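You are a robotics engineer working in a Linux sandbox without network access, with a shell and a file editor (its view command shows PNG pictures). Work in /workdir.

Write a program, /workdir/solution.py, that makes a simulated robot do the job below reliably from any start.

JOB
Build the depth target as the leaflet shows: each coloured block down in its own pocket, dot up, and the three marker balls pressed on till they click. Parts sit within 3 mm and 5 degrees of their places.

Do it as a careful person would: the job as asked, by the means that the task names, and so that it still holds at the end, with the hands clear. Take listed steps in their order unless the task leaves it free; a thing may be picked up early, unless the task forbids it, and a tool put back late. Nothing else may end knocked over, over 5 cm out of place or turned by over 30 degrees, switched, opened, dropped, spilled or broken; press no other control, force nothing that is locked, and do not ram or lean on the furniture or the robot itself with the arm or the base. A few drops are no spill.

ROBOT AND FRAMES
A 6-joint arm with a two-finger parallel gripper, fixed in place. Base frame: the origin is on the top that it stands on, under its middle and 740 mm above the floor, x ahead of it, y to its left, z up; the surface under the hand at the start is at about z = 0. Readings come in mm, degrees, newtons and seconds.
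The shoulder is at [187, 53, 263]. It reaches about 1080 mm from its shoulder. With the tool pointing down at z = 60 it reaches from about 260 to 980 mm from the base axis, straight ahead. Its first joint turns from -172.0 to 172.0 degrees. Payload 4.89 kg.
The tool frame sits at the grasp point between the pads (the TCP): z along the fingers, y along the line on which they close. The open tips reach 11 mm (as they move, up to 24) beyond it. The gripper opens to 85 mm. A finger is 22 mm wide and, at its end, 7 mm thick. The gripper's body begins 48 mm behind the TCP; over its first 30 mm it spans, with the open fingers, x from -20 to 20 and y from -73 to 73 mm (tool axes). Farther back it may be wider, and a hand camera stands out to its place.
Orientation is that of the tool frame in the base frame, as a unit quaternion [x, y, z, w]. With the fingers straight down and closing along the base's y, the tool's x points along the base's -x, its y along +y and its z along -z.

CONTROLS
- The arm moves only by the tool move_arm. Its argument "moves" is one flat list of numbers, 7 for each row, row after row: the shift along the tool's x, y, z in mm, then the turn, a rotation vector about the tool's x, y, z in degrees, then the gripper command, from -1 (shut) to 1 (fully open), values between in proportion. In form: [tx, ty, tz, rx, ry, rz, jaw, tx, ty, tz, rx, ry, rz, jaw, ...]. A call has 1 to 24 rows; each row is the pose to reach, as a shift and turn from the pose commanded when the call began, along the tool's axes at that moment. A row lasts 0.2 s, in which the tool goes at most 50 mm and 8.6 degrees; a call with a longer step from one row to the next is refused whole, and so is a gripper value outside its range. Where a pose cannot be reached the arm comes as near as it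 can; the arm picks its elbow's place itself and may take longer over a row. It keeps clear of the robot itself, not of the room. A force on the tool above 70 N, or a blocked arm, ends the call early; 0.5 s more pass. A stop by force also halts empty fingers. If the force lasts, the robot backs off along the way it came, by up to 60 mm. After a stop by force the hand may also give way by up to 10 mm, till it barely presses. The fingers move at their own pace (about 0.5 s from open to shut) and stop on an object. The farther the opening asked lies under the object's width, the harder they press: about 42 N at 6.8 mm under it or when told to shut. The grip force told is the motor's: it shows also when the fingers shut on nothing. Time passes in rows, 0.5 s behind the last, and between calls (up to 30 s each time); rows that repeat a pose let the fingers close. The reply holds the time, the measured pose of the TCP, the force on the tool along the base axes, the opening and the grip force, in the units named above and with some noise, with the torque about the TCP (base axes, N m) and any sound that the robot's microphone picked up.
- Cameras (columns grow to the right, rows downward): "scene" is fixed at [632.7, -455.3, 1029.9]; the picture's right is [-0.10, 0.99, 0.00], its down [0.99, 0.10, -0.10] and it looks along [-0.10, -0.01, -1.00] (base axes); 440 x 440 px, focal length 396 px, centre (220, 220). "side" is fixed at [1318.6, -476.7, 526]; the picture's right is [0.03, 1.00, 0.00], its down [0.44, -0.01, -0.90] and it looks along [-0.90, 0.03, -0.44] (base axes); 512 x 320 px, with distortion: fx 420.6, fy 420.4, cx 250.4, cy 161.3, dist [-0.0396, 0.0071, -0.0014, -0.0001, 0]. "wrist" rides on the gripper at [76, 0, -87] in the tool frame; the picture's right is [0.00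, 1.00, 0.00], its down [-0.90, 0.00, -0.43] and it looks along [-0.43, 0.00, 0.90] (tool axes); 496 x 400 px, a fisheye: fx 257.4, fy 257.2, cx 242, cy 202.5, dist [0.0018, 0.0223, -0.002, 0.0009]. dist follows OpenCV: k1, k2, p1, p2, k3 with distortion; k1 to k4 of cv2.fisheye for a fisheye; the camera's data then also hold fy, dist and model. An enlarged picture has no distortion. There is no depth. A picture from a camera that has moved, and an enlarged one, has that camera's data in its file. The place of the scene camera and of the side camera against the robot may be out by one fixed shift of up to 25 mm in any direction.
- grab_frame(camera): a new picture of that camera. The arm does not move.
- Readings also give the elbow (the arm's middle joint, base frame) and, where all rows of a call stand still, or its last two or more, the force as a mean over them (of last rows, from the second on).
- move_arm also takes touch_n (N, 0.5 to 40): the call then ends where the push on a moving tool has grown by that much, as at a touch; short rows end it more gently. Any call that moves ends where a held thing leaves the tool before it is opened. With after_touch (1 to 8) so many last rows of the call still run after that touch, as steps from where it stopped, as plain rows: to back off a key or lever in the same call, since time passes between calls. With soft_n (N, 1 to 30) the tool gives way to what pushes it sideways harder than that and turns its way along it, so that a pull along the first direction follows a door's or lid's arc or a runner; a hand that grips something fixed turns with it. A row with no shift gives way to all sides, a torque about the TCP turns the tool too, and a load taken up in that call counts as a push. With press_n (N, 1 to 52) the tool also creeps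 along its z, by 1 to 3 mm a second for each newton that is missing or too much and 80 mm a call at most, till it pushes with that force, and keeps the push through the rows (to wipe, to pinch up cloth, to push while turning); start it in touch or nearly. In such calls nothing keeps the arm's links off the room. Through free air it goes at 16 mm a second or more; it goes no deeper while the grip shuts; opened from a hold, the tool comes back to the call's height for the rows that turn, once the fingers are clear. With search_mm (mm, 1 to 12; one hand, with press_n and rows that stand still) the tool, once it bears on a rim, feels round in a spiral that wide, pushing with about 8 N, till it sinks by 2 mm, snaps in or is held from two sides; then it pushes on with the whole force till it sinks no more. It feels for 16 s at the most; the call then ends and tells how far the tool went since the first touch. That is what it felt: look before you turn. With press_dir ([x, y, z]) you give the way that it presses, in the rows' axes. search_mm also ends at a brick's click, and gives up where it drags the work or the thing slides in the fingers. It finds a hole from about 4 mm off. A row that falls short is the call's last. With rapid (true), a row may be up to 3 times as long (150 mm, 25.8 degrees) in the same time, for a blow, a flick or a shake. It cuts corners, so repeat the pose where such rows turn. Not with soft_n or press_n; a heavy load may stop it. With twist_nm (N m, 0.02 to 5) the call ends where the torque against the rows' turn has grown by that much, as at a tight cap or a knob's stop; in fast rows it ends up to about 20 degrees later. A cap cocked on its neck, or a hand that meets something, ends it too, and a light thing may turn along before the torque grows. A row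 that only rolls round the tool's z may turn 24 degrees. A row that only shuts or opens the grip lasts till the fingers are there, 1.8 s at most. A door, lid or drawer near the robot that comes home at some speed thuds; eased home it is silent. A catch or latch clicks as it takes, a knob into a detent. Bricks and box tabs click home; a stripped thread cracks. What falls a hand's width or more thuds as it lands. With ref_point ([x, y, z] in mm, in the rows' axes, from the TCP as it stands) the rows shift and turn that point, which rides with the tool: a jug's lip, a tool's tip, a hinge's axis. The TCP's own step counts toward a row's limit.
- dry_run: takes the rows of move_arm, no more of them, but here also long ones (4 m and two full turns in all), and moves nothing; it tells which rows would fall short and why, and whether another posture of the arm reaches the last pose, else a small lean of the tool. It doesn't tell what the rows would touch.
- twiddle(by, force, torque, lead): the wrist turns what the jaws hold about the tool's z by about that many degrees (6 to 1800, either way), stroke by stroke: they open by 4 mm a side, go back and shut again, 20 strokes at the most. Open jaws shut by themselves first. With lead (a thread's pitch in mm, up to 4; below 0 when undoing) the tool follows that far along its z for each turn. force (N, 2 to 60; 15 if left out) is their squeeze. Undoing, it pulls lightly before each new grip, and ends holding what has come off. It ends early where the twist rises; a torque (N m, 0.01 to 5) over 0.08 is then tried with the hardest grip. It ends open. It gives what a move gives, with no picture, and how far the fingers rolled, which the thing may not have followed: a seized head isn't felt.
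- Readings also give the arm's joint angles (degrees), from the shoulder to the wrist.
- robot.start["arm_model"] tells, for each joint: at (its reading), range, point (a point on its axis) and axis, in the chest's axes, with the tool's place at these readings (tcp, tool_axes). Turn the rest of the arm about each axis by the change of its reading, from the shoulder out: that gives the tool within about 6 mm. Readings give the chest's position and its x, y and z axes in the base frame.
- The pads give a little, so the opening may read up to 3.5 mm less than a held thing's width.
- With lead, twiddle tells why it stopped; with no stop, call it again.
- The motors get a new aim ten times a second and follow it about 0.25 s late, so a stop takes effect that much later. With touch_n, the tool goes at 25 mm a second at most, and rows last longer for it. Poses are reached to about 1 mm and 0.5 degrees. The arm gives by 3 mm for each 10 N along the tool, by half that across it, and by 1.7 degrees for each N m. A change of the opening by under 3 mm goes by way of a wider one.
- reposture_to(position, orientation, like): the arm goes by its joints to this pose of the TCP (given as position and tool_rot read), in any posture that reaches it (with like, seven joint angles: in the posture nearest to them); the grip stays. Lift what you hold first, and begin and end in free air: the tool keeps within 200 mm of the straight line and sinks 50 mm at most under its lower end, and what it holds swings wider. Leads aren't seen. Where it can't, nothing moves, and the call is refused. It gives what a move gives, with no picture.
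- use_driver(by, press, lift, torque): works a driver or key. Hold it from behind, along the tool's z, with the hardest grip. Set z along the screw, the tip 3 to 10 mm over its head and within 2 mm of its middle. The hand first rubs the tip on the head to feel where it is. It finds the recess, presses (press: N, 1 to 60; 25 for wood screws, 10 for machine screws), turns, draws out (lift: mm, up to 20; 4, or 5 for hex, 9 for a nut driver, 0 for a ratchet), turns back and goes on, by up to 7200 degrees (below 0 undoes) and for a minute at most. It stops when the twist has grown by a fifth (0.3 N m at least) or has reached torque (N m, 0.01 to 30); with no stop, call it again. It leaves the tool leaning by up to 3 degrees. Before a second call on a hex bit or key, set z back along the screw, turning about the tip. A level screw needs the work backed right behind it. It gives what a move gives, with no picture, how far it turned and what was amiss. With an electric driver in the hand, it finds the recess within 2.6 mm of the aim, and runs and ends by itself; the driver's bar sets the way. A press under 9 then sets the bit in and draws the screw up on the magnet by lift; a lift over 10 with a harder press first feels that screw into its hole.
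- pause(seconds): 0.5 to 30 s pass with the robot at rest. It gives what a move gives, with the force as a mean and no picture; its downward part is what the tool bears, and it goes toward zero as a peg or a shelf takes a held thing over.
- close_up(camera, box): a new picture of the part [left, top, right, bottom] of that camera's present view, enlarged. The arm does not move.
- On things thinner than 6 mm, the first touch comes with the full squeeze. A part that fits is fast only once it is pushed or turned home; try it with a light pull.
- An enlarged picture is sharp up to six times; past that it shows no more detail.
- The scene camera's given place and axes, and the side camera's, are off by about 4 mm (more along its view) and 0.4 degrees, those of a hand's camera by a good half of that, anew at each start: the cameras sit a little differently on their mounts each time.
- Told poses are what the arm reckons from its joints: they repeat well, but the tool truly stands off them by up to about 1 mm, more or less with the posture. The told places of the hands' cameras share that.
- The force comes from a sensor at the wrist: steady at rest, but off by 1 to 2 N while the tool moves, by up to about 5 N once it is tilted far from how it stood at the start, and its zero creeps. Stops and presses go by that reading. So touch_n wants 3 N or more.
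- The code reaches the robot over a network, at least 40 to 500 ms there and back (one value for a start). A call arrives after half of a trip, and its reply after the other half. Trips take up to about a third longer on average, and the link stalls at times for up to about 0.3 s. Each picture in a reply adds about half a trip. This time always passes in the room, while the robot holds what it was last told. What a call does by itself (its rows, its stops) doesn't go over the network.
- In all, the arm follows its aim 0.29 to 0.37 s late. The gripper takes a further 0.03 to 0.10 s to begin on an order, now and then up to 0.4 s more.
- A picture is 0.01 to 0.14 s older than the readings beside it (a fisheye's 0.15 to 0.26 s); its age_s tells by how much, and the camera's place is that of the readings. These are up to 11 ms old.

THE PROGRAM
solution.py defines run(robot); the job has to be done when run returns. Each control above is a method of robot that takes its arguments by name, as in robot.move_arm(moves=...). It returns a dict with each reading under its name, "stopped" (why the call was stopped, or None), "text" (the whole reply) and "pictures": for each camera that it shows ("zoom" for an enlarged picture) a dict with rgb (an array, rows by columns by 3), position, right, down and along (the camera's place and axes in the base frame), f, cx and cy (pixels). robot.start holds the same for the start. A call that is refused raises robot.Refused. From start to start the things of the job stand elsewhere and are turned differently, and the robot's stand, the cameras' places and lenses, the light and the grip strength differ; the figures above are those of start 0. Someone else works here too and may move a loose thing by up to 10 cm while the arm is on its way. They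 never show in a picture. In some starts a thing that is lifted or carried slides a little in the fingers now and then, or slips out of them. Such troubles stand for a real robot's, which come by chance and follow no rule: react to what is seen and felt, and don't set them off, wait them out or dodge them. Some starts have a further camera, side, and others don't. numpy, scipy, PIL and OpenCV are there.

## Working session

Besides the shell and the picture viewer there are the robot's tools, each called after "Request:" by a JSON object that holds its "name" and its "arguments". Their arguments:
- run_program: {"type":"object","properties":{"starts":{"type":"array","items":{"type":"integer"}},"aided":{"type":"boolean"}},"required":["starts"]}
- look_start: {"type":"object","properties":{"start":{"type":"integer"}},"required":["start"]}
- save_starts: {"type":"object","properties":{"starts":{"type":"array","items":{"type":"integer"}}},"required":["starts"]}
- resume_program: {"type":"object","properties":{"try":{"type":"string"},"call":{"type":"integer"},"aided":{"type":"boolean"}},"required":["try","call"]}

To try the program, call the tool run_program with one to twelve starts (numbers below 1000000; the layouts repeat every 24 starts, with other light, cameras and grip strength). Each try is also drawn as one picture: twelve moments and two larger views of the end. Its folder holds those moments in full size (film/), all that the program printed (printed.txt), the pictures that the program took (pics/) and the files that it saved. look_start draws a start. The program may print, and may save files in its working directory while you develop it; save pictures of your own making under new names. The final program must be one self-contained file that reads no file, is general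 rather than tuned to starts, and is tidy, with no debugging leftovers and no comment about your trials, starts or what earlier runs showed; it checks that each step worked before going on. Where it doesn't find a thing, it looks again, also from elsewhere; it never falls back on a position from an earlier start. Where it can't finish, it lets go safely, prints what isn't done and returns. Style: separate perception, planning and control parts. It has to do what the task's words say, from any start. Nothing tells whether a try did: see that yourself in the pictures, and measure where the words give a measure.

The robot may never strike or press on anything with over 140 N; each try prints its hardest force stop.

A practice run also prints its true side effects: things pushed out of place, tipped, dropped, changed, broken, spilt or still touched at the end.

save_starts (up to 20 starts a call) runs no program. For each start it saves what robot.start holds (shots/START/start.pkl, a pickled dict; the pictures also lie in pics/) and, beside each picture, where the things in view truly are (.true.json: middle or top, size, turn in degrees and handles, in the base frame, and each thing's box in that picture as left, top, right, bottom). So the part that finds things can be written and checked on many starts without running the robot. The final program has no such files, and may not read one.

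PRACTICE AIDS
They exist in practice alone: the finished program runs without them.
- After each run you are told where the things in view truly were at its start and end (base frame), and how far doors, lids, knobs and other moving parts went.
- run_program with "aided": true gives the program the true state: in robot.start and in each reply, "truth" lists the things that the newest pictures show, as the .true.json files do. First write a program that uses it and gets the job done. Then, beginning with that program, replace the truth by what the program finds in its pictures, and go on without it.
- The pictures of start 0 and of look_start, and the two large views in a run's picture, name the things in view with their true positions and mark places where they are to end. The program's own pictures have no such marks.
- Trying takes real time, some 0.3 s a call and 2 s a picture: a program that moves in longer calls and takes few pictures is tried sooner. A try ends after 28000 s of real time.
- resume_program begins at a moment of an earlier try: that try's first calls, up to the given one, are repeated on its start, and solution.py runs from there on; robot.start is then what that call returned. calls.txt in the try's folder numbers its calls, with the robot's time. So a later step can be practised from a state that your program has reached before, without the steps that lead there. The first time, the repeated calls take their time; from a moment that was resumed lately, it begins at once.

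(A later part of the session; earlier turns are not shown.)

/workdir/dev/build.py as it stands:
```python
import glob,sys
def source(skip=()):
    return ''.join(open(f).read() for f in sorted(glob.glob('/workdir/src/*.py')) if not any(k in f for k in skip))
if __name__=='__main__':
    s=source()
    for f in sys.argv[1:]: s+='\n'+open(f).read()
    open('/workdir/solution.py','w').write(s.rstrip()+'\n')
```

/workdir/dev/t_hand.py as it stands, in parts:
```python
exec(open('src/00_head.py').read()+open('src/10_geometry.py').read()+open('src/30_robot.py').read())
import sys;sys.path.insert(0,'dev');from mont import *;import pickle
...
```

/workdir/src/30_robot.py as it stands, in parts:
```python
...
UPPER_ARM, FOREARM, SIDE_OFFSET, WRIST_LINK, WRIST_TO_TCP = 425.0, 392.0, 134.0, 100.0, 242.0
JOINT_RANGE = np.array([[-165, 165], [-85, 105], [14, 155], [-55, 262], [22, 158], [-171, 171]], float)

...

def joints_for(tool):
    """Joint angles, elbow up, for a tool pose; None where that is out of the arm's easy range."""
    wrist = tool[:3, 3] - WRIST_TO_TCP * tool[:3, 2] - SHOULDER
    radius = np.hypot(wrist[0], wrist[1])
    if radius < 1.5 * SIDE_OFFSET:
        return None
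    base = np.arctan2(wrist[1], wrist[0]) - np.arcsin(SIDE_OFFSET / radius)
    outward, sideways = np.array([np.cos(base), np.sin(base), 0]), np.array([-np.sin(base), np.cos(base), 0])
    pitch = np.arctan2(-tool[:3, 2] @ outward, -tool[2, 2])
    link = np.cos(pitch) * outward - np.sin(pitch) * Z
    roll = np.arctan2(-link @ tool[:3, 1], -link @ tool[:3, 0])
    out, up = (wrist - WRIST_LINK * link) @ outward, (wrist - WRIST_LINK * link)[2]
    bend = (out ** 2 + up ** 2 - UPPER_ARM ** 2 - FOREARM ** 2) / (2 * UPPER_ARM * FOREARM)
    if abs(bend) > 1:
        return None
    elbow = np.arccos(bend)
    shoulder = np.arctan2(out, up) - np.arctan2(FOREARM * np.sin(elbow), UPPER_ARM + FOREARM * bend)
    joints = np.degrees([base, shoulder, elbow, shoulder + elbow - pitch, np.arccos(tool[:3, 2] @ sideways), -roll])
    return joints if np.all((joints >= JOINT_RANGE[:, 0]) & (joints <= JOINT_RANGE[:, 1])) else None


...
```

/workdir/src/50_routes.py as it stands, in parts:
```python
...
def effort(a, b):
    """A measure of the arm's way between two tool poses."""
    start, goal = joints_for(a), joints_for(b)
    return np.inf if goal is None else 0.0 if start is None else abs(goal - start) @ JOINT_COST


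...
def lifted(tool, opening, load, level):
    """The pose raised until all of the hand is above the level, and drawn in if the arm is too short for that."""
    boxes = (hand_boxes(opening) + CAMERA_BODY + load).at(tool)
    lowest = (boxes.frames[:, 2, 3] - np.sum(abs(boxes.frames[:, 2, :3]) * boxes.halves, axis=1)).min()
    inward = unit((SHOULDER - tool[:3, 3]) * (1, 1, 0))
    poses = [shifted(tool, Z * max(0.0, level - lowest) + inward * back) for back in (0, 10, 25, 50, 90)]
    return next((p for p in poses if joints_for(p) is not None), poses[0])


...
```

View /workdir/m.png

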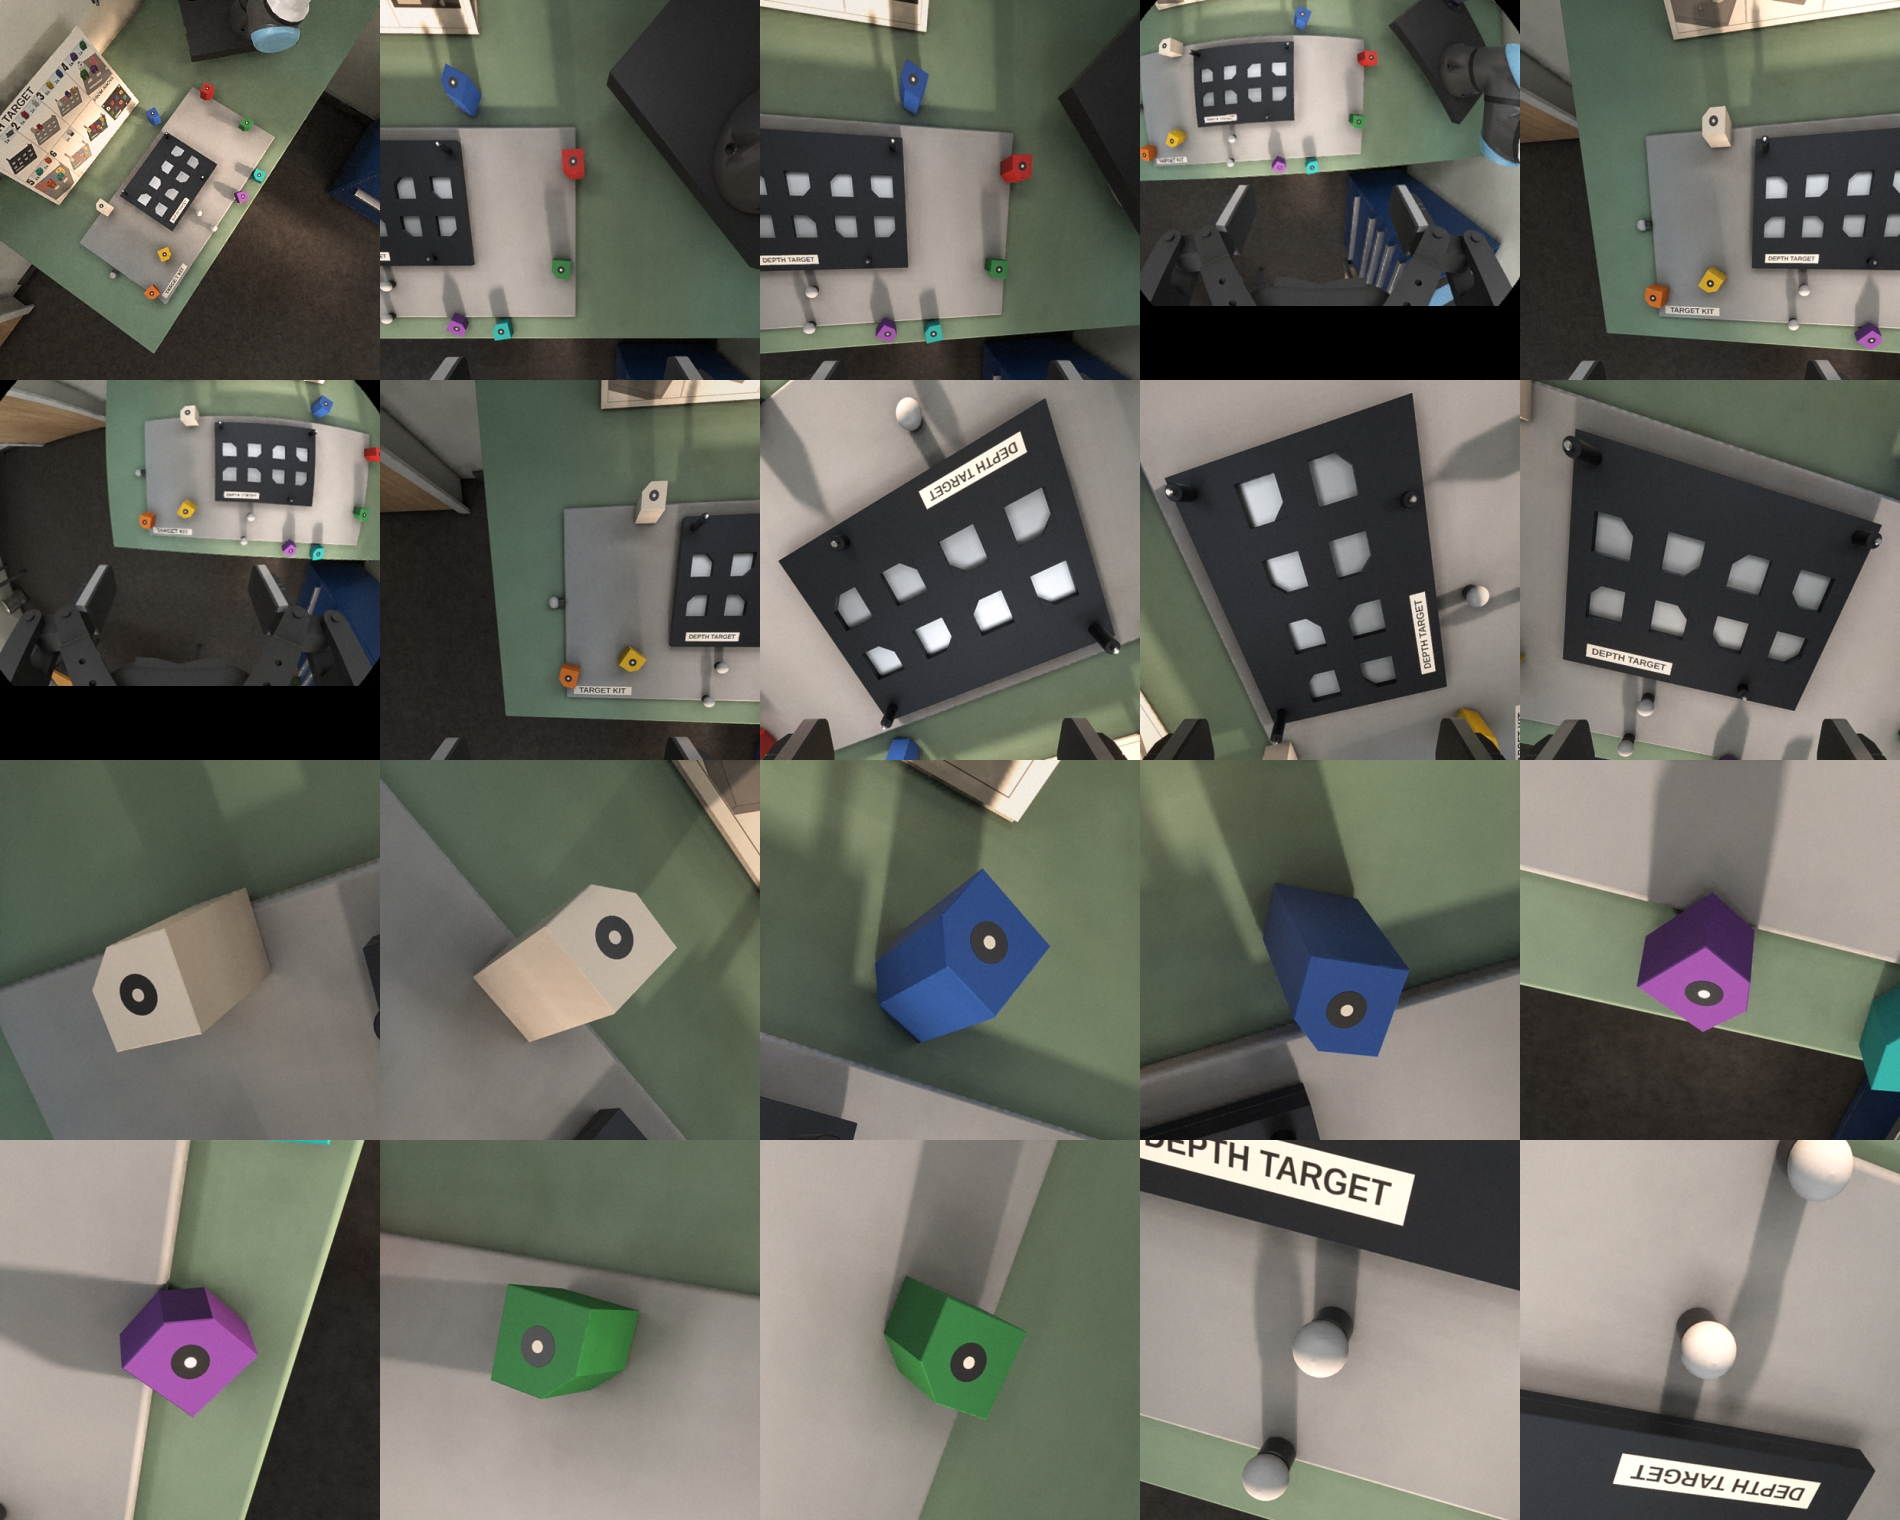

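```bash
cd /workdir; python3 - <<'E'
s=open('src/30_robot.py').read()
s=s.replace("JOINT_RANGE = np.array([[-165, 165], [-85, 105], [14, 155], [-55, 262], [22, 158], [-171, 171]], float)",
"JOINT_RANGE = np.array([[-168, 168], [-90, 108], [10, 158], [-60, 268], [20, 160], [-174.5, 174.5]], float)\nJOINT_RESERVE = np.array([4, 4, 10, 4, 4, 4], float)")
s=s.replace('''def joints_for(tool):
    """Joint angles, elbow up, for a tool pose; None where that is out of the arm's easy range."""''','''def joints_for(tool, reserve=0.0):
    """Joint angles, elbow up, for a tool pose; None where that is out of range or within the reserve of its ends."""''')
s=s.replace("return joints if np.all((joints >= JOINT_RANGE[:, 0]) & (joints <= JOINT_RANGE[:, 1])) else None","within = (joints >= JOINT_RANGE[:, 0] + reserve) & (joints <= JOINT_RANGE[:, 1] - reserve)\n    return joints if within.all() else None")
open('src/30_robot.py','w').write(s)
s=open('src/50_routes.py').read()
s=s.replace("start, goal = joints_for(a), joints_for(b)","start, goal = joints_for(a), joints_for(b, JOINT_RESERVE)")
s=s.replace("return next((p for p in poses if joints_for(p) is not None), poses[0])","return next((p for p in poses if joints_for(p, JOINT_RESERVE / 2) is not None), poses[0])")
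open('src/50_routes.py','w').write(s)
E
python3 dev/build.py dev/collect.py; python3 -c "import solution"
```

```text
(no output)
```

Request:
{"name": "run_program", "arguments": {"starts": [0,2,6,11,14,17,20,22,23,19], "aided": true}}

```text
start 0: the program ran to its end; ended at 86 s after 46 calls; force stops 0; side effects: none; picture: runs/008_start0/film.png
truly, at the start (base frame, mm): target plate middle [416.0, -570.0, 45.0], turned -53.0 degrees; white block middle [749.0, -631.0, 43.0], turned -107.0 degrees; red block middle [450.0, -365.0, 37.0], turned -155.0 degrees; blue block middle [258.0, -377.0, 40.0], turned -93.0 degrees; yellow block middle [482.0, -767.0, 34.0], turned 67.0 degrees; green block middle [364.0, -249.0, 28.0], turned 29.0 degrees; purple block middle [547.0, -369.0, 18.0], turned 113.0 degrees; orange block middle [626.0, -607.0, 31.0], turned 173.0 degrees; teal block middle [188.0, -543.0, 15.0], turned 42.0 degrees; marker ball middle [741.0, -712.0, 9.0], turned 52.0 degrees; marker ball middle [666.0, -661.0, 24.0], turned -102.0 degrees; marker ball middle [318.0, -668.0, 14.0], turned -169.0 degrees; target kit board middle [465.0, -532.0, 5.0], turned 137.0 degrees
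truly, at the end (base frame, mm): target plate middle [416.0, -570.0, 45.0], turned -53.0 degrees; white block middle [749.0, -631.0, 43.0], turned -107.0 degrees; red block middle [450.0, -365.0, 37.0], turned -155.0 degrees; blue block middle [258.0, -377.0, 40.0], turned -93.0 degrees; yellow block middle [482.0, -767.0, 34.0], turned 67.0 degrees; green block middle [364.0, -249.0, 28.0], turned 29.0 degrees; purple block middle [547.0, -369.0, 18.0], turned 113.0 degrees; orange block middle [626.0, -607.0, 31.0], turned 173.0 degrees; teal block middle [188.0, -543.0, 15.0], turned 42.0 degrees; marker ball middle [741.0, -712.0, 9.0], turned 52.0 degrees; marker ball middle [666.0, -661.0, 24.0], turned -102.0 degrees; marker ball middle [318.0, -668.0, 14.0], turned -169.0 degrees; target kit board middle [465.0, -532.0, 5.0], turned 137.0 degrees; leaflet middle [211.0, -750.0, 133.0], turned 136.0 degrees
dict_keys(['stopped', 'text', 'taken', 'truth', 'pictures']) taken
dict_keys(['stopped', 'text', '1.36 times; it has an f, cx and cy of its own', 'truth', 'pictures']) 1.36 times; it has an f, cx and cy of its own
dict_keys(['stopped', 'text', '1.39 times; it has an f, cx and cy of its own', 'truth', 'pictures']) 1.39 times; it has an f, cx and cy of its own
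dict_keys(['stopped', 'text', 'taken', 'truth', 'pictures']) taken
NO ROUTE
NO ROUTE
NO ROUTE
NO ROUTE
NO ROUTE
['ball318_-668', 'ball666_-661', 'ball741_-712', 'blue block', 'green block', 'orange block', 'purple block', 'red block', 'target kit board', 'target plate', 'teal block', 'white block', 'yellow block']

start 2: the program ran to its end; ended at 69 s after 39 calls; force stops 0; side effects: none; picture: runs/008_start2/film.png
truly, at the start (base frame, mm): target plate middle [520.0, -428.0, 45.0], turned 135.0 degrees; white block middle [849.0, -626.0, 15.0], turned -128.0 degrees; red block middle [511.0, -159.0, 37.0], turned -123.0 degrees; blue block middle [307.0, -228.0, 40.0], turned 172.0 degrees; yellow block middle [587.0, -737.0, 15.0], turned 121.0 degrees; green block middle [603.0, -266.0, 28.0], turned 37.0 degrees; purple block middle [655.0, -308.0, 22.0], turned 107.0 degrees; orange block middle [542.0, -646.0, 21.0], turned -126.0 degrees; teal block middle [332.0, -146.0, 15.0], turned 102.0 degrees; marker ball middle [756.0, -678.0, 14.0], turned -70.0 degrees; marker ball middle [781.0, -458.0, 24.0], turned -32.0 degrees; marker ball middle [570.0, -220.0, 24.0], turned 68.0 degrees; target kit board middle [548.0, -399.0, 5.0], turned 135.0 degrees
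truly, at the end (base frame, mm): target plate middle [520.0, -428.0, 45.0], turned 135.0 degrees; white block middle [849.0, -626.0, 15.0], turned -128.0 degrees; red block middle [511.0, -159.0, 37.0], turned -123.0 degrees; blue block middle [307.0, -228.0, 40.0], turned 172.0 degrees; yellow block middle [587.0, -737.0, 15.0], turned 121.0 degrees; green block middle [603.0, -266.0, 28.0], turned 37.0 degrees; purple block middle [655.0, -308.0, 22.0], turned 107.0 degrees; orange block middle [542.0, -646.0, 21.0], turned -126.0 degrees; teal block middle [332.0, -146.0, 15.0], turned 102.0 degrees; marker ball middle [756.0, -678.0, 14.0], turned -70.0 degrees; marker ball middle [781.0, -458.0, 24.0], turned -32.0 degrees; marker ball middle [570.0, -220.0, 24.0], turned 68.0 degrees; leaflet middle [386.0, -712.0, 133.0], turned 134.0 degrees; target kit board middle [548.0, -399.0, 5.0], turned 135.0 degrees
dict_keys(['stopped', 'text', 'taken', 'truth', 'pictures']) taken
dict_keys(['stopped', 'text', '1.36 times; it has an f, cx and cy of its own', 'truth', 'pictures']) 1.36 times; it has an f, cx and cy of its own
dict_keys(['stopped', 'text', '1.39 times; it has an f, cx and cy of its own', 'truth', 'pictures']) 1.39 times; it has an f, cx and cy of its own
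dict_keys(['stopped', 'text', 'taken', 'truth', 'pictures']) taken
NO ROUTE
NO ROUTE
NO ROUTE
NO ROUTE
['ball570_-220', 'ball756_-678', 'ball781_-458', 'blue block', 'green block', 'orange block', 'purple block', 'red block', 'target kit board', 'target plate', 'teal block', 'white block', 'yellow block']
NO ROUTE

start 6: the program ran to its end; ended at 103 s after 55 calls; force stops 0; side effects: none; picture: runs/008_start6/film.png
truly, at the start (base frame, mm): target plate middle [379.0, -498.0, 45.0], turned 135.0 degrees; white block middle [452.0, -684.0, 43.0], turned -58.0 degrees; red block middle [171.0, -293.0, 37.0], turned -160.0 degrees; blue block middle [151.0, -427.0, 40.0], turned 53.0 degrees; yellow block middle [495.0, -634.0, 34.0], turned -109.0 degrees; green block middle [315.0, -326.0, 28.0], turned -167.0 degrees; purple block middle [599.0, -767.0, 12.0], turned 95.0 degrees; orange block middle [649.0, -601.0, 31.0], turned -85.0 degrees; teal block middle [396.0, -257.0, 25.0], turned -31.0 degrees; marker ball middle [558.0, -418.0, 24.0], turned 112.0 degrees; marker ball middle [236.0, -176.0, 14.0], turned -160.0 degrees; marker ball middle [481.0, -298.0, 9.0], turned -64.0 degrees
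truly, at the end (base frame, mm): target plate middle [379.0, -498.0, 45.0], turned 135.0 degrees; white block middle [452.0, -684.0, 43.0], turned -58.0 degrees; red block middle [171.0, -293.0, 37.0], turned -160.0 degrees; blue block middle [151.0, -427.0, 40.0], turned 53.0 degrees; yellow block middle [495.0, -634.0, 34.0], turned -109.0 degrees; green block middle [315.0, -326.0, 28.0], turned -167.0 degrees; purple block middle [599.0, -767.0, 12.0], turned 95.0 degrees; orange block middle [649.0, -601.0, 31.0], turned -85.0 degrees; teal block middle [396.0, -257.0, 25.0], turned -31.0 degrees; marker ball middle [558.0, -418.0, 24.0], turned 112.0 degrees; marker ball middle [236.0, -176.0, 14.0], turned -160.0 degrees; marker ball middle [481.0, -298.0, 9.0], turned -64.0 degrees; target kit board middle [407.0, -470.0, 5.0], turned 135.0 degrees
dict_keys(['stopped', 'text', 'taken', 'truth', 'pictures']) taken
dict_keys(['stopped', 'text', '1.36 times; it has an f, cx and cy of its own', 'truth', 'pictures']) 1.36 times; it has an f, cx and cy of its own
dict_keys(['stopped', 'text', '1.39 times; it has an f, cx and cy of its own', 'truth', 'pictures']) 1.39 times; it has an f, cx and cy of its own
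dict_keys(['stopped', 'text', 'taken', 'truth', 'pictures']) taken
NO ROUTE
NO ROUTE
['ball236_-176', 'ball481_-298', 'ball558_-418', 'blue block', 'green block', 'orange block', 'purple block', 'red block', 'target kit board', 'target plate', 'teal block', 'white block', 'yellow block']

start 11: the program ran to its end; ended at 71 s after 43 calls; force stops 0; side effects: none; picture: runs/008_start11/film.png
truly, at the start (base frame, mm): target plate middle [523.0, -428.0, 45.0], turned 132.0 degrees; white block middle [375.0, -566.0, 33.0], turned -180.0 degrees; red block middle [349.0, -347.0, 37.0], turned -95.0 degrees; blue block middle [267.0, -367.0, 40.0], turned 163.0 degrees; yellow block middle [532.0, -710.0, 24.0], turned 69.0 degrees; green block middle [235.0, -438.0, 18.0], turned -14.0 degrees; purple block middle [653.0, -667.0, 22.0], turned -142.0 degrees; orange block middle [652.0, -296.0, 16.0], turned 73.0 degrees; teal block middle [330.0, -462.0, 25.0], turned -5.0 degrees; marker ball middle [667.0, -758.0, 24.0], turned -160.0 degrees; marker ball middle [402.0, -187.0, 24.0], turned 30.0 degrees; marker ball middle [612.0, -285.0, 14.0], turned -12.0 degrees; leaflet middle [334.0, -737.0, 133.0], turned 136.0 degrees
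truly, at the end (base frame, mm): target plate middle [523.0, -428.0, 45.0], turned 132.0 degrees; white block middle [375.0, -566.0, 33.0], turned -180.0 degrees; red block middle [349.0, -347.0, 37.0], turned -95.0 degrees; blue block middle [267.0, -367.0, 40.0], turned 163.0 degrees; yellow block middle [532.0, -710.0, 24.0], turned 69.0 degrees; green block middle [235.0, -438.0, 18.0], turned -14.0 degrees; purple block middle [653.0, -667.0, 22.0], turned -142.0 degrees; orange block middle [652.0, -296.0, 16.0], turned 73.0 degrees; teal block middle [330.0, -462.0, 25.0], turned -5.0 degrees; marker ball middle [667.0, -758.0, 24.0], turned -160.0 degrees; marker ball middle [402.0, -187.0, 24.0], turned 30.0 degrees; marker ball middle [612.0, -285.0, 14.0], turned -12.0 degrees; target kit board middle [548.0, -470.0, 5.0], turned 135.0 degrees; leaflet middle [334.0, -737.0, 133.0], turned 136.0 degrees
dict_keys(['stopped', 'text', 'taken', 'truth', 'pictures']) taken
dict_keys(['stopped', 'text', '1.36 times; it has an f, cx and cy of its own', 'truth', 'pictures']) 1.36 times; it has an f, cx and cy of its own
dict_keys(['stopped', 'text', '1.38 times; it has an f, cx and cy of its own', 'truth', 'pictures']) 1.38 times; it has an f, cx and cy of its own
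dict_keys(['stopped', 'text', 'taken', 'truth', 'pictures']) taken
NO ROUTE
NO ROUTE
NO ROUTE
NO ROUTE
['ball402_-187', 'ball612_-285', 'ball667_-758', 'blue block', 'green block', 'leaflet', 'orange block', 'purple block', 'red block', 'target kit board', 'target plate', 'teal block', 'white block', 'yellow block']

start 14: the program ran to its end; ended at 97 s after 46 calls; force stops 0; side effects: none; picture: runs/008_start14/film.png
truly, at the start (base frame, mm): target plate middle [705.0, -179.0, 45.0], turned -83.0 degrees; white block middle [969.0, -262.0, 43.0], turned 72.0 degrees; red block middle [542.0, -61.0, 37.0], turned 22.0 degrees; blue block middle [628.0, 90.0, 16.0], turned 97.0 degrees; yellow block middle [1029.0, -139.0, 28.0], turned 42.0 degrees; green block middle [335.0, -2.0, 18.0], turned 18.0 degrees; purple block middle [872.0, -224.0, 22.0], turned 119.0 degrees; orange block middle [940.0, -173.0, 31.0], turned 133.0 degrees; teal block middle [546.0, -248.0, 25.0], turned 130.0 degrees; marker ball middle [866.0, 20.0, 24.0], turned -72.0 degrees; marker ball middle [466.0, 0.0, 24.0], turned -113.0 degrees; marker ball middle [917.0, -38.0, 24.0], turned -64.0 degrees; target kit board middle [694.0, -124.0, 5.0], turned -177.0 degrees
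truly, at the end (base frame, mm): target plate middle [705.0, -179.0, 45.0], turned -83.0 degrees; white block middle [969.0, -262.0, 43.0], turned 72.0 degrees; red block middle [542.0, -61.0, 37.0], turned 22.0 degrees; blue block middle [628.0, 90.0, 16.0], turned 97.0 degrees; yellow block middle [1029.0, -139.0, 28.0], turned 42.0 degrees; green block middle [335.0, -2.0, 18.0], turned 18.0 degrees; purple block middle [872.0, -224.0, 22.0], turned 119.0 degrees; orange block middle [940.0, -173.0, 31.0], turned 133.0 degrees; teal block middle [546.0, -248.0, 25.0], turned 130.0 degrees; marker ball middle [866.0, 20.0, 24.0], turned -72.0 degrees; marker ball middle [466.0, 0.0, 24.0], turned -113.0 degrees; marker ball middle [917.0, -38.0, 24.0], turned -64.0 degrees; target kit board middle [694.0, -124.0, 5.0], turned -177.0 degrees
dict_keys(['stopped', 'text', 'taken', 'truth', 'pictures']) taken
dict_keys(['stopped', 'text', '1.35 times; it has an f, cx and cy of its own', 'truth', 'pictures']) 1.35 times; it has an f, cx and cy of its own
dict_keys(['stopped', 'text', '1.39 times; it has an f, cx and cy of its own', 'truth', 'pictures']) 1.39 times; it has an f, cx and cy of its own
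dict_keys(['stopped', 'text', 'taken', 'truth', 'pictures']) taken
NO ROUTE
NO ROUTE
NO ROUTE
NO ROUTE
['ball466_0', 'ball866_20', 'ball917_-38', 'blue block', 'green block', 'orange block', 'purple block', 'red block', 'target kit board', 'target plate', 'teal block', 'white block', 'yellow block']

start 17: the program ran to its end; ended at 100 s after 53 calls; force stops 0; side effects: none; picture: runs/008_start17/film.png
truly, at the start (base frame, mm): target plate middle [488.0, -323.0, 44.0], turned 41.0 degrees; white block middle [836.0, -477.0, 43.0], turned -136.0 degrees; red block middle [368.0, -87.0, 27.0], turned -134.0 degrees; blue block middle [323.0, -139.0, 30.0], turned 103.0 degrees; yellow block middle [654.0, -200.0, 34.0], turned 107.0 degrees; green block middle [765.0, -218.0, 23.0], turned 78.0 degrees; purple block middle [636.0, -591.0, 17.0], turned 162.0 degrees; orange block middle [881.0, -403.0, 31.0], turned -127.0 degrees; teal block middle [389.0, -178.0, 25.0], turned -160.0 degrees; marker ball middle [902.0, -505.0, 9.0], turned 53.0 degrees; marker ball middle [774.0, -354.0, 24.0], turned 56.0 degrees; marker ball middle [317.0, -267.0, 14.0], turned -10.0 degrees; leaflet middle [378.0, -591.0, 133.0], turned 131.0 degrees
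truly, at the end (base frame, mm): target plate middle [488.0, -323.0, 44.0], turned 41.0 degrees; white block middle [836.0, -477.0, 43.0], turned -136.0 degrees; red block middle [368.0, -87.0, 27.0], turned -134.0 degrees; blue block middle [323.0, -139.0, 30.0], turned 103.0 degrees; yellow block middle [654.0, -200.0, 34.0], turned 107.0 degrees; green block middle [765.0, -218.0, 23.0], turned 78.0 degrees; purple block middle [636.0, -591.0, 17.0], turned 162.0 degrees; orange block middle [881.0, -403.0, 31.0], turned -127.0 degrees; teal block middle [389.0, -178.0, 25.0], turned -160.0 degrees; marker ball middle [902.0, -505.0, 9.0], turned 53.0 degrees; marker ball middle [774.0, -354.0, 24.0], turned 56.0 degrees; marker ball middle [317.0, -267.0, 14.0], turned -10.0 degrees; target kit board middle [619.0, -329.0, 5.0], turned 135.0 degrees; leaflet middle [378.0, -591.0, 133.0], turned 131.0 degrees
dict_keys(['stopped', 'text', 'taken', 'truth', 'pictures']) taken
dict_keys(['stopped', 'text', '1.36 times; it has an f, cx and cy of its own', 'truth', 'pictures']) 1.36 times; it has an f, cx and cy of its own
dict_keys(['stopped', 'text', '1.38 times; it has an f, cx and cy of its own', 'truth', 'pictures']) 1.38 times; it has an f, cx and cy of its own
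dict_keys(['stopped', 'text', 'taken', 'truth', 'pictures']) taken
NO ROUTE
['ball317_-267', 'ball774_-354', 'ball902_-505', 'blue block', 'green block', 'leaflet', 'orange block', 'purple block', 'red block', 'target kit board', 'target plate', 'teal block', 'white block', 'yellow block']

start 20: the program ran to its end; ended at 90 s after 49 calls; force stops 0; side effects: none; picture: runs/008_start20/film.png
truly, at the start (base frame, mm): target plate middle [719.0, -135.0, 45.0], turned -180.0 degrees; white block middle [807.0, -318.0, 16.0], turned -11.0 degrees; red block middle [568.0, -301.0, 27.0], turned 35.0 degrees; blue block middle [354.0, -90.0, 16.0], turned -119.0 degrees; yellow block middle [649.0, -279.0, 24.0], turned 159.0 degrees; green block middle [487.0, -221.0, 28.0], turned 87.0 degrees; purple block middle [886.0, -135.0, 22.0], turned -18.0 degrees; orange block middle [1003.0, -243.0, 31.0], turned -77.0 degrees; teal block middle [397.0, -267.0, 20.0], turned 69.0 degrees; marker ball middle [907.0, 42.0, 24.0], turned 73.0 degrees; marker ball middle [557.0, -54.0, 24.0], turned -105.0 degrees; marker ball middle [869.0, 35.0, 24.0], turned 16.0 degrees; target kit board middle [719.0, -95.0, 5.0], turned -180.0 degrees
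truly, at the end (base frame, mm): target plate middle [719.0, -135.0, 45.0], turned -180.0 degrees; white block middle [807.0, -318.0, 16.0], turned -11.0 degrees; red block middle [568.0, -301.0, 27.0], turned 35.0 degrees; blue block middle [354.0, -90.0, 16.0], turned -119.0 degrees; yellow block middle [649.0, -279.0, 24.0], turned 159.0 degrees; green block middle [487.0, -221.0, 28.0], turned 87.0 degrees; purple block middle [886.0, -135.0, 22.0], turned -18.0 degrees; orange block middle [1003.0, -243.0, 31.0], turned -77.0 degrees; teal block middle [397.0, -267.0, 20.0], turned 69.0 degrees; marker ball middle [907.0, 42.0, 24.0], turned 73.0 degrees; marker ball middle [557.0, -54.0, 24.0], turned -105.0 degrees; marker ball middle [869.0, 35.0, 24.0], turned 16.0 degrees; target kit board middle [719.0, -95.0, 5.0], turned -180.0 degrees; leaflet middle [821.0, -473.0, 133.0], turned 180.0 degrees
dict_keys(['stopped', 'text', 'taken', 'truth', 'pictures']) taken
dict_keys(['stopped', 'text', '1.36 times; it has an f, cx and cy of its own', 'truth', 'pictures']) 1.36 times; it has an f, cx and cy of its own
dict_keys(['stopped', 'text', '1.38 times; it has an f, cx and cy of its own', 'truth', 'pictures']) 1.38 times; it has an f, cx and cy of its own
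dict_keys(['stopped', 'text', 'taken', 'truth', 'pictures']) taken
NO ROUTE
NO ROUTE
NO ROUTE
NO ROUTE
NO ROUTE
['ball557_-54', 'ball869_35', 'ball907_42', 'blue block', 'green block', 'leaflet', 'orange block', 'purple block', 'red block', 'target kit board', 'target plate', 'teal block', 'white block', 'yellow block']

start 22: the program ran to its end; ended at 77 s after 38 calls; force stops 0; side effects: none; picture: runs/008_start22/film.png
truly, at the start (base frame, mm): target plate middle [501.0, -375.0, 45.0], turned -36.0 degrees; white block middle [717.0, -691.0, 16.0], turned -148.0 degrees; red block middle [433.0, -118.0, 37.0], turned 85.0 degrees; blue block middle [591.0, -199.0, 40.0], turned 125.0 degrees; yellow block middle [661.0, -537.0, 34.0], turned -65.0 degrees; green block middle [531.0, -154.0, 28.0], turned 129.0 degrees; purple block middle [579.0, -550.0, 22.0], turned 77.0 degrees; orange block middle [791.0, -390.0, 31.0], turned -58.0 degrees; teal block middle [478.0, -52.0, 25.0], turned 153.0 degrees; marker ball middle [781.0, -476.0, 24.0], turned -47.0 degrees; marker ball middle [394.0, -35.0, 14.0], turned 161.0 degrees; marker ball middle [340.0, -154.0, 24.0], turned 4.0 degrees
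truly, at the end (base frame, mm): target plate middle [501.0, -375.0, 45.0], turned -36.0 degrees; white block middle [717.0, -691.0, 16.0], turned -148.0 degrees; red block middle [433.0, -118.0, 37.0], turned 85.0 degrees; blue block middle [591.0, -199.0, 40.0], turned 125.0 degrees; yellow block middle [661.0, -537.0, 34.0], turned -65.0 degrees; green block middle [531.0, -154.0, 28.0], turned 129.0 degrees; purple block middle [579.0, -550.0, 22.0], turned 77.0 degrees; orange block middle [791.0, -390.0, 31.0], turned -58.0 degrees; teal block middle [478.0, -52.0, 25.0], turned 153.0 degrees; marker ball middle [781.0, -476.0, 24.0], turned -47.0 degrees; marker ball middle [394.0, -35.0, 14.0], turned 161.0 degrees; marker ball middle [340.0, -154.0, 24.0], turned 4.0 degrees; target kit board middle [549.0, -328.0, 5.0], turned 135.0 degrees
dict_keys(['stopped', 'text', 'taken', 'truth', 'pictures']) taken
dict_keys(['stopped', 'text', '1.36 times; it has an f, cx and cy of its own', 'truth', 'pictures']) 1.36 times; it has an f, cx and cy of its own
dict_keys(['stopped', 'text', '1.39 times; it has an f, cx and cy of its own', 'truth', 'pictures']) 1.39 times; it has an f, cx and cy of its own
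dict_keys(['stopped', 'text', 'taken', 'truth', 'pictures']) taken
NO ROUTE
NO ROUTE
['ball340_-154', 'ball394_-35', 'ball781_-476', 'blue block', 'green block', 'orange block', 'purple block', 'red block', 'target kit board', 'target plate', 'teal block', 'white block', 'yellow block']

start 23: the program ran to its end; ended at 68 s after 36 calls; force stops 0; side effects: none; picture: runs/008_start23/film.png
truly, at the start (base frame, mm): target plate middle [765.0, -72.0, 45.0], turned 6.0 degrees; white block middle [932.0, -262.0, 16.0], turned -2.0 degrees; red block middle [652.0, -250.0, 27.0], turned -85.0 degrees; blue block middle [484.0, -173.0, 40.0], turned -76.0 degrees; yellow block middle [1009.0, -186.0, 34.0], turned 67.0 degrees; green block middle [386.0, 6.0, 18.0], turned -12.0 degrees; purple block middle [883.0, 88.0, 22.0], turned 28.0 degrees; orange block middle [1014.0, -87.0, 31.0], turned 128.0 degrees; teal block middle [797.0, -228.0, 18.0], turned -148.0 degrees; marker ball middle [945.0, -59.0, 24.0], turned 21.0 degrees; marker ball middle [453.0, -10.0, 24.0], turned 153.0 degrees; marker ball middle [501.0, 34.0, 24.0], turned 58.0 degrees; target kit board middle [720.0, -45.0, 5.0], turned -180.0 degrees
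truly, at the end (base frame, mm): target plate middle [765.0, -72.0, 45.0], turned 6.0 degrees; white block middle [932.0, -262.0, 16.0], turned -2.0 degrees; red block middle [652.0, -250.0, 27.0], turned -85.0 degrees; blue block middle [484.0, -173.0, 40.0], turned -76.0 degrees; yellow block middle [1009.0, -186.0, 34.0], turned 67.0 degrees; green block middle [386.0, 6.0, 18.0], turned -12.0 degrees; purple block middle [883.0, 88.0, 22.0], turned 28.0 degrees; orange block middle [1014.0, -87.0, 31.0], turned 128.0 degrees; teal block middle [797.0, -228.0, 18.0], turned -148.0 degrees; marker ball middle [945.0, -59.0, 24.0], turned 21.0 degrees; marker ball middle [453.0, -10.0, 24.0], turned 153.0 degrees; marker ball middle [501.0, 34.0, 24.0], turned 58.0 degrees; target kit board middle [720.0, -45.0, 5.0], turned -180.0 degrees; leaflet middle [813.0, -397.0, 133.0], turned -179.0 degrees
dict_keys(['stopped', 'text', 'taken', 'truth', 'pictures']) taken
dict_keys(['stopped', 'text', '1.35 times; it has an f, cx and cy of its own', 'truth', 'pictures']) 1.35 times; it has an f, cx and cy of its own
dict_keys(['stopped', 'text', '1.38 times; it has an f, cx and cy of its own', 'truth', 'pictures']) 1.38 times; it has an f, cx and cy of its own
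dict_keys(['stopped', 'text', 'taken', 'truth', 'pictures']) taken
NO ROUTE
NO ROUTE
NO ROUTE
NO ROUTE
NO ROUTE
['ball453_-10', 'ball501_34', 'ball945_-59', 'blue block', 'green block', 'leaflet', 'orange block', 'purple block', 'red block', 'target kit board', 'target plate', 'teal block', 'white block', 'yellow block']

start 19: the program ran to its end; ended at 62 s after 35 calls; force stops 0; side effects: none; picture: runs/008_start19/film.png
truly, at the start (base frame, mm): target plate middle [769.0, -134.0, 45.0], turned -180.0 degrees; white block middle [1060.0, 26.0, 43.0], turned 84.0 degrees; red block middle [505.0, -69.0, 37.0], turned 37.0 degrees; blue block middle [533.0, -159.0, 40.0], turned -25.0 degrees; yellow block middle [1045.0, -151.0, 34.0], turned 71.0 degrees; green block middle [495.0, 31.0, 28.0], turned -155.0 degrees; purple block middle [948.0, -143.0, 22.0], turned -40.0 degrees; orange block middle [891.0, -295.0, 21.0], turned -40.0 degrees; teal block middle [701.0, 46.0, 25.0], turned -33.0 degrees; marker ball middle [964.0, 28.0, 24.0], turned 1.0 degrees; marker ball middle [617.0, 63.0, 24.0], turned -90.0 degrees; marker ball middle [684.0, -328.0, 9.0], turned -177.0 degrees; leaflet middle [811.0, -464.0, 133.0], turned -180.0 degrees; target kit board middle [769.0, -94.0, 5.0], turned -180.0 degrees
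truly, at the end (base frame, mm): target plate middle [769.0, -134.0, 45.0], turned -180.0 degrees; white block middle [1060.0, 26.0, 43.0], turned 84.0 degrees; red block middle [505.0, -69.0, 37.0], turned 37.0 degrees; blue block middle [533.0, -159.0, 40.0], turned -25.0 degrees; yellow block middle [1045.0, -151.0, 34.0], turned 71.0 degrees; green block middle [495.0, 31.0, 28.0], turned -155.0 degrees; purple block middle [948.0, -143.0, 22.0], turned -40.0 degrees; orange block middle [891.0, -295.0, 21.0], turned -40.0 degrees; teal block middle [701.0, 46.0, 25.0], turned -33.0 degrees; marker ball middle [964.0, 28.0, 24.0], turned 1.0 degrees; marker ball middle [617.0, 63.0, 24.0], turned -90.0 degrees; marker ball middle [684.0, -328.0, 9.0], turned -177.0 degrees; target kit board middle [769.0, -94.0, 5.0], turned -180.0 degrees
dict_keys(['stopped', 'text', 'taken', 'truth', 'pictures']) taken
dict_keys(['stopped', 'text', '1.36 times; it has an f, cx and cy of its own', 'truth', 'pictures']) 1.36 times; it has an f, cx and cy of its own
dict_keys(['stopped', 'text', '1.38 times; it has an f, cx and cy of its own', 'truth', 'pictures']) 1.38 times; it has an f, cx and cy of its own
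dict_keys(['stopped', 'text', 'taken', 'truth', 'pictures']) taken
NO ROUTE
NO ROUTE
NO ROUTE
NO ROUTE
NO ROUTE
NO ROUTE
['ball617_63', 'ball684_-328', 'ball964_28', 'blue block', 'green block', 'leaflet', 'orange block', 'purple block', 'red block', 'target kit board', 'target plate', 'teal block', 'white block', 'yellow block']
NO ROUTE
```

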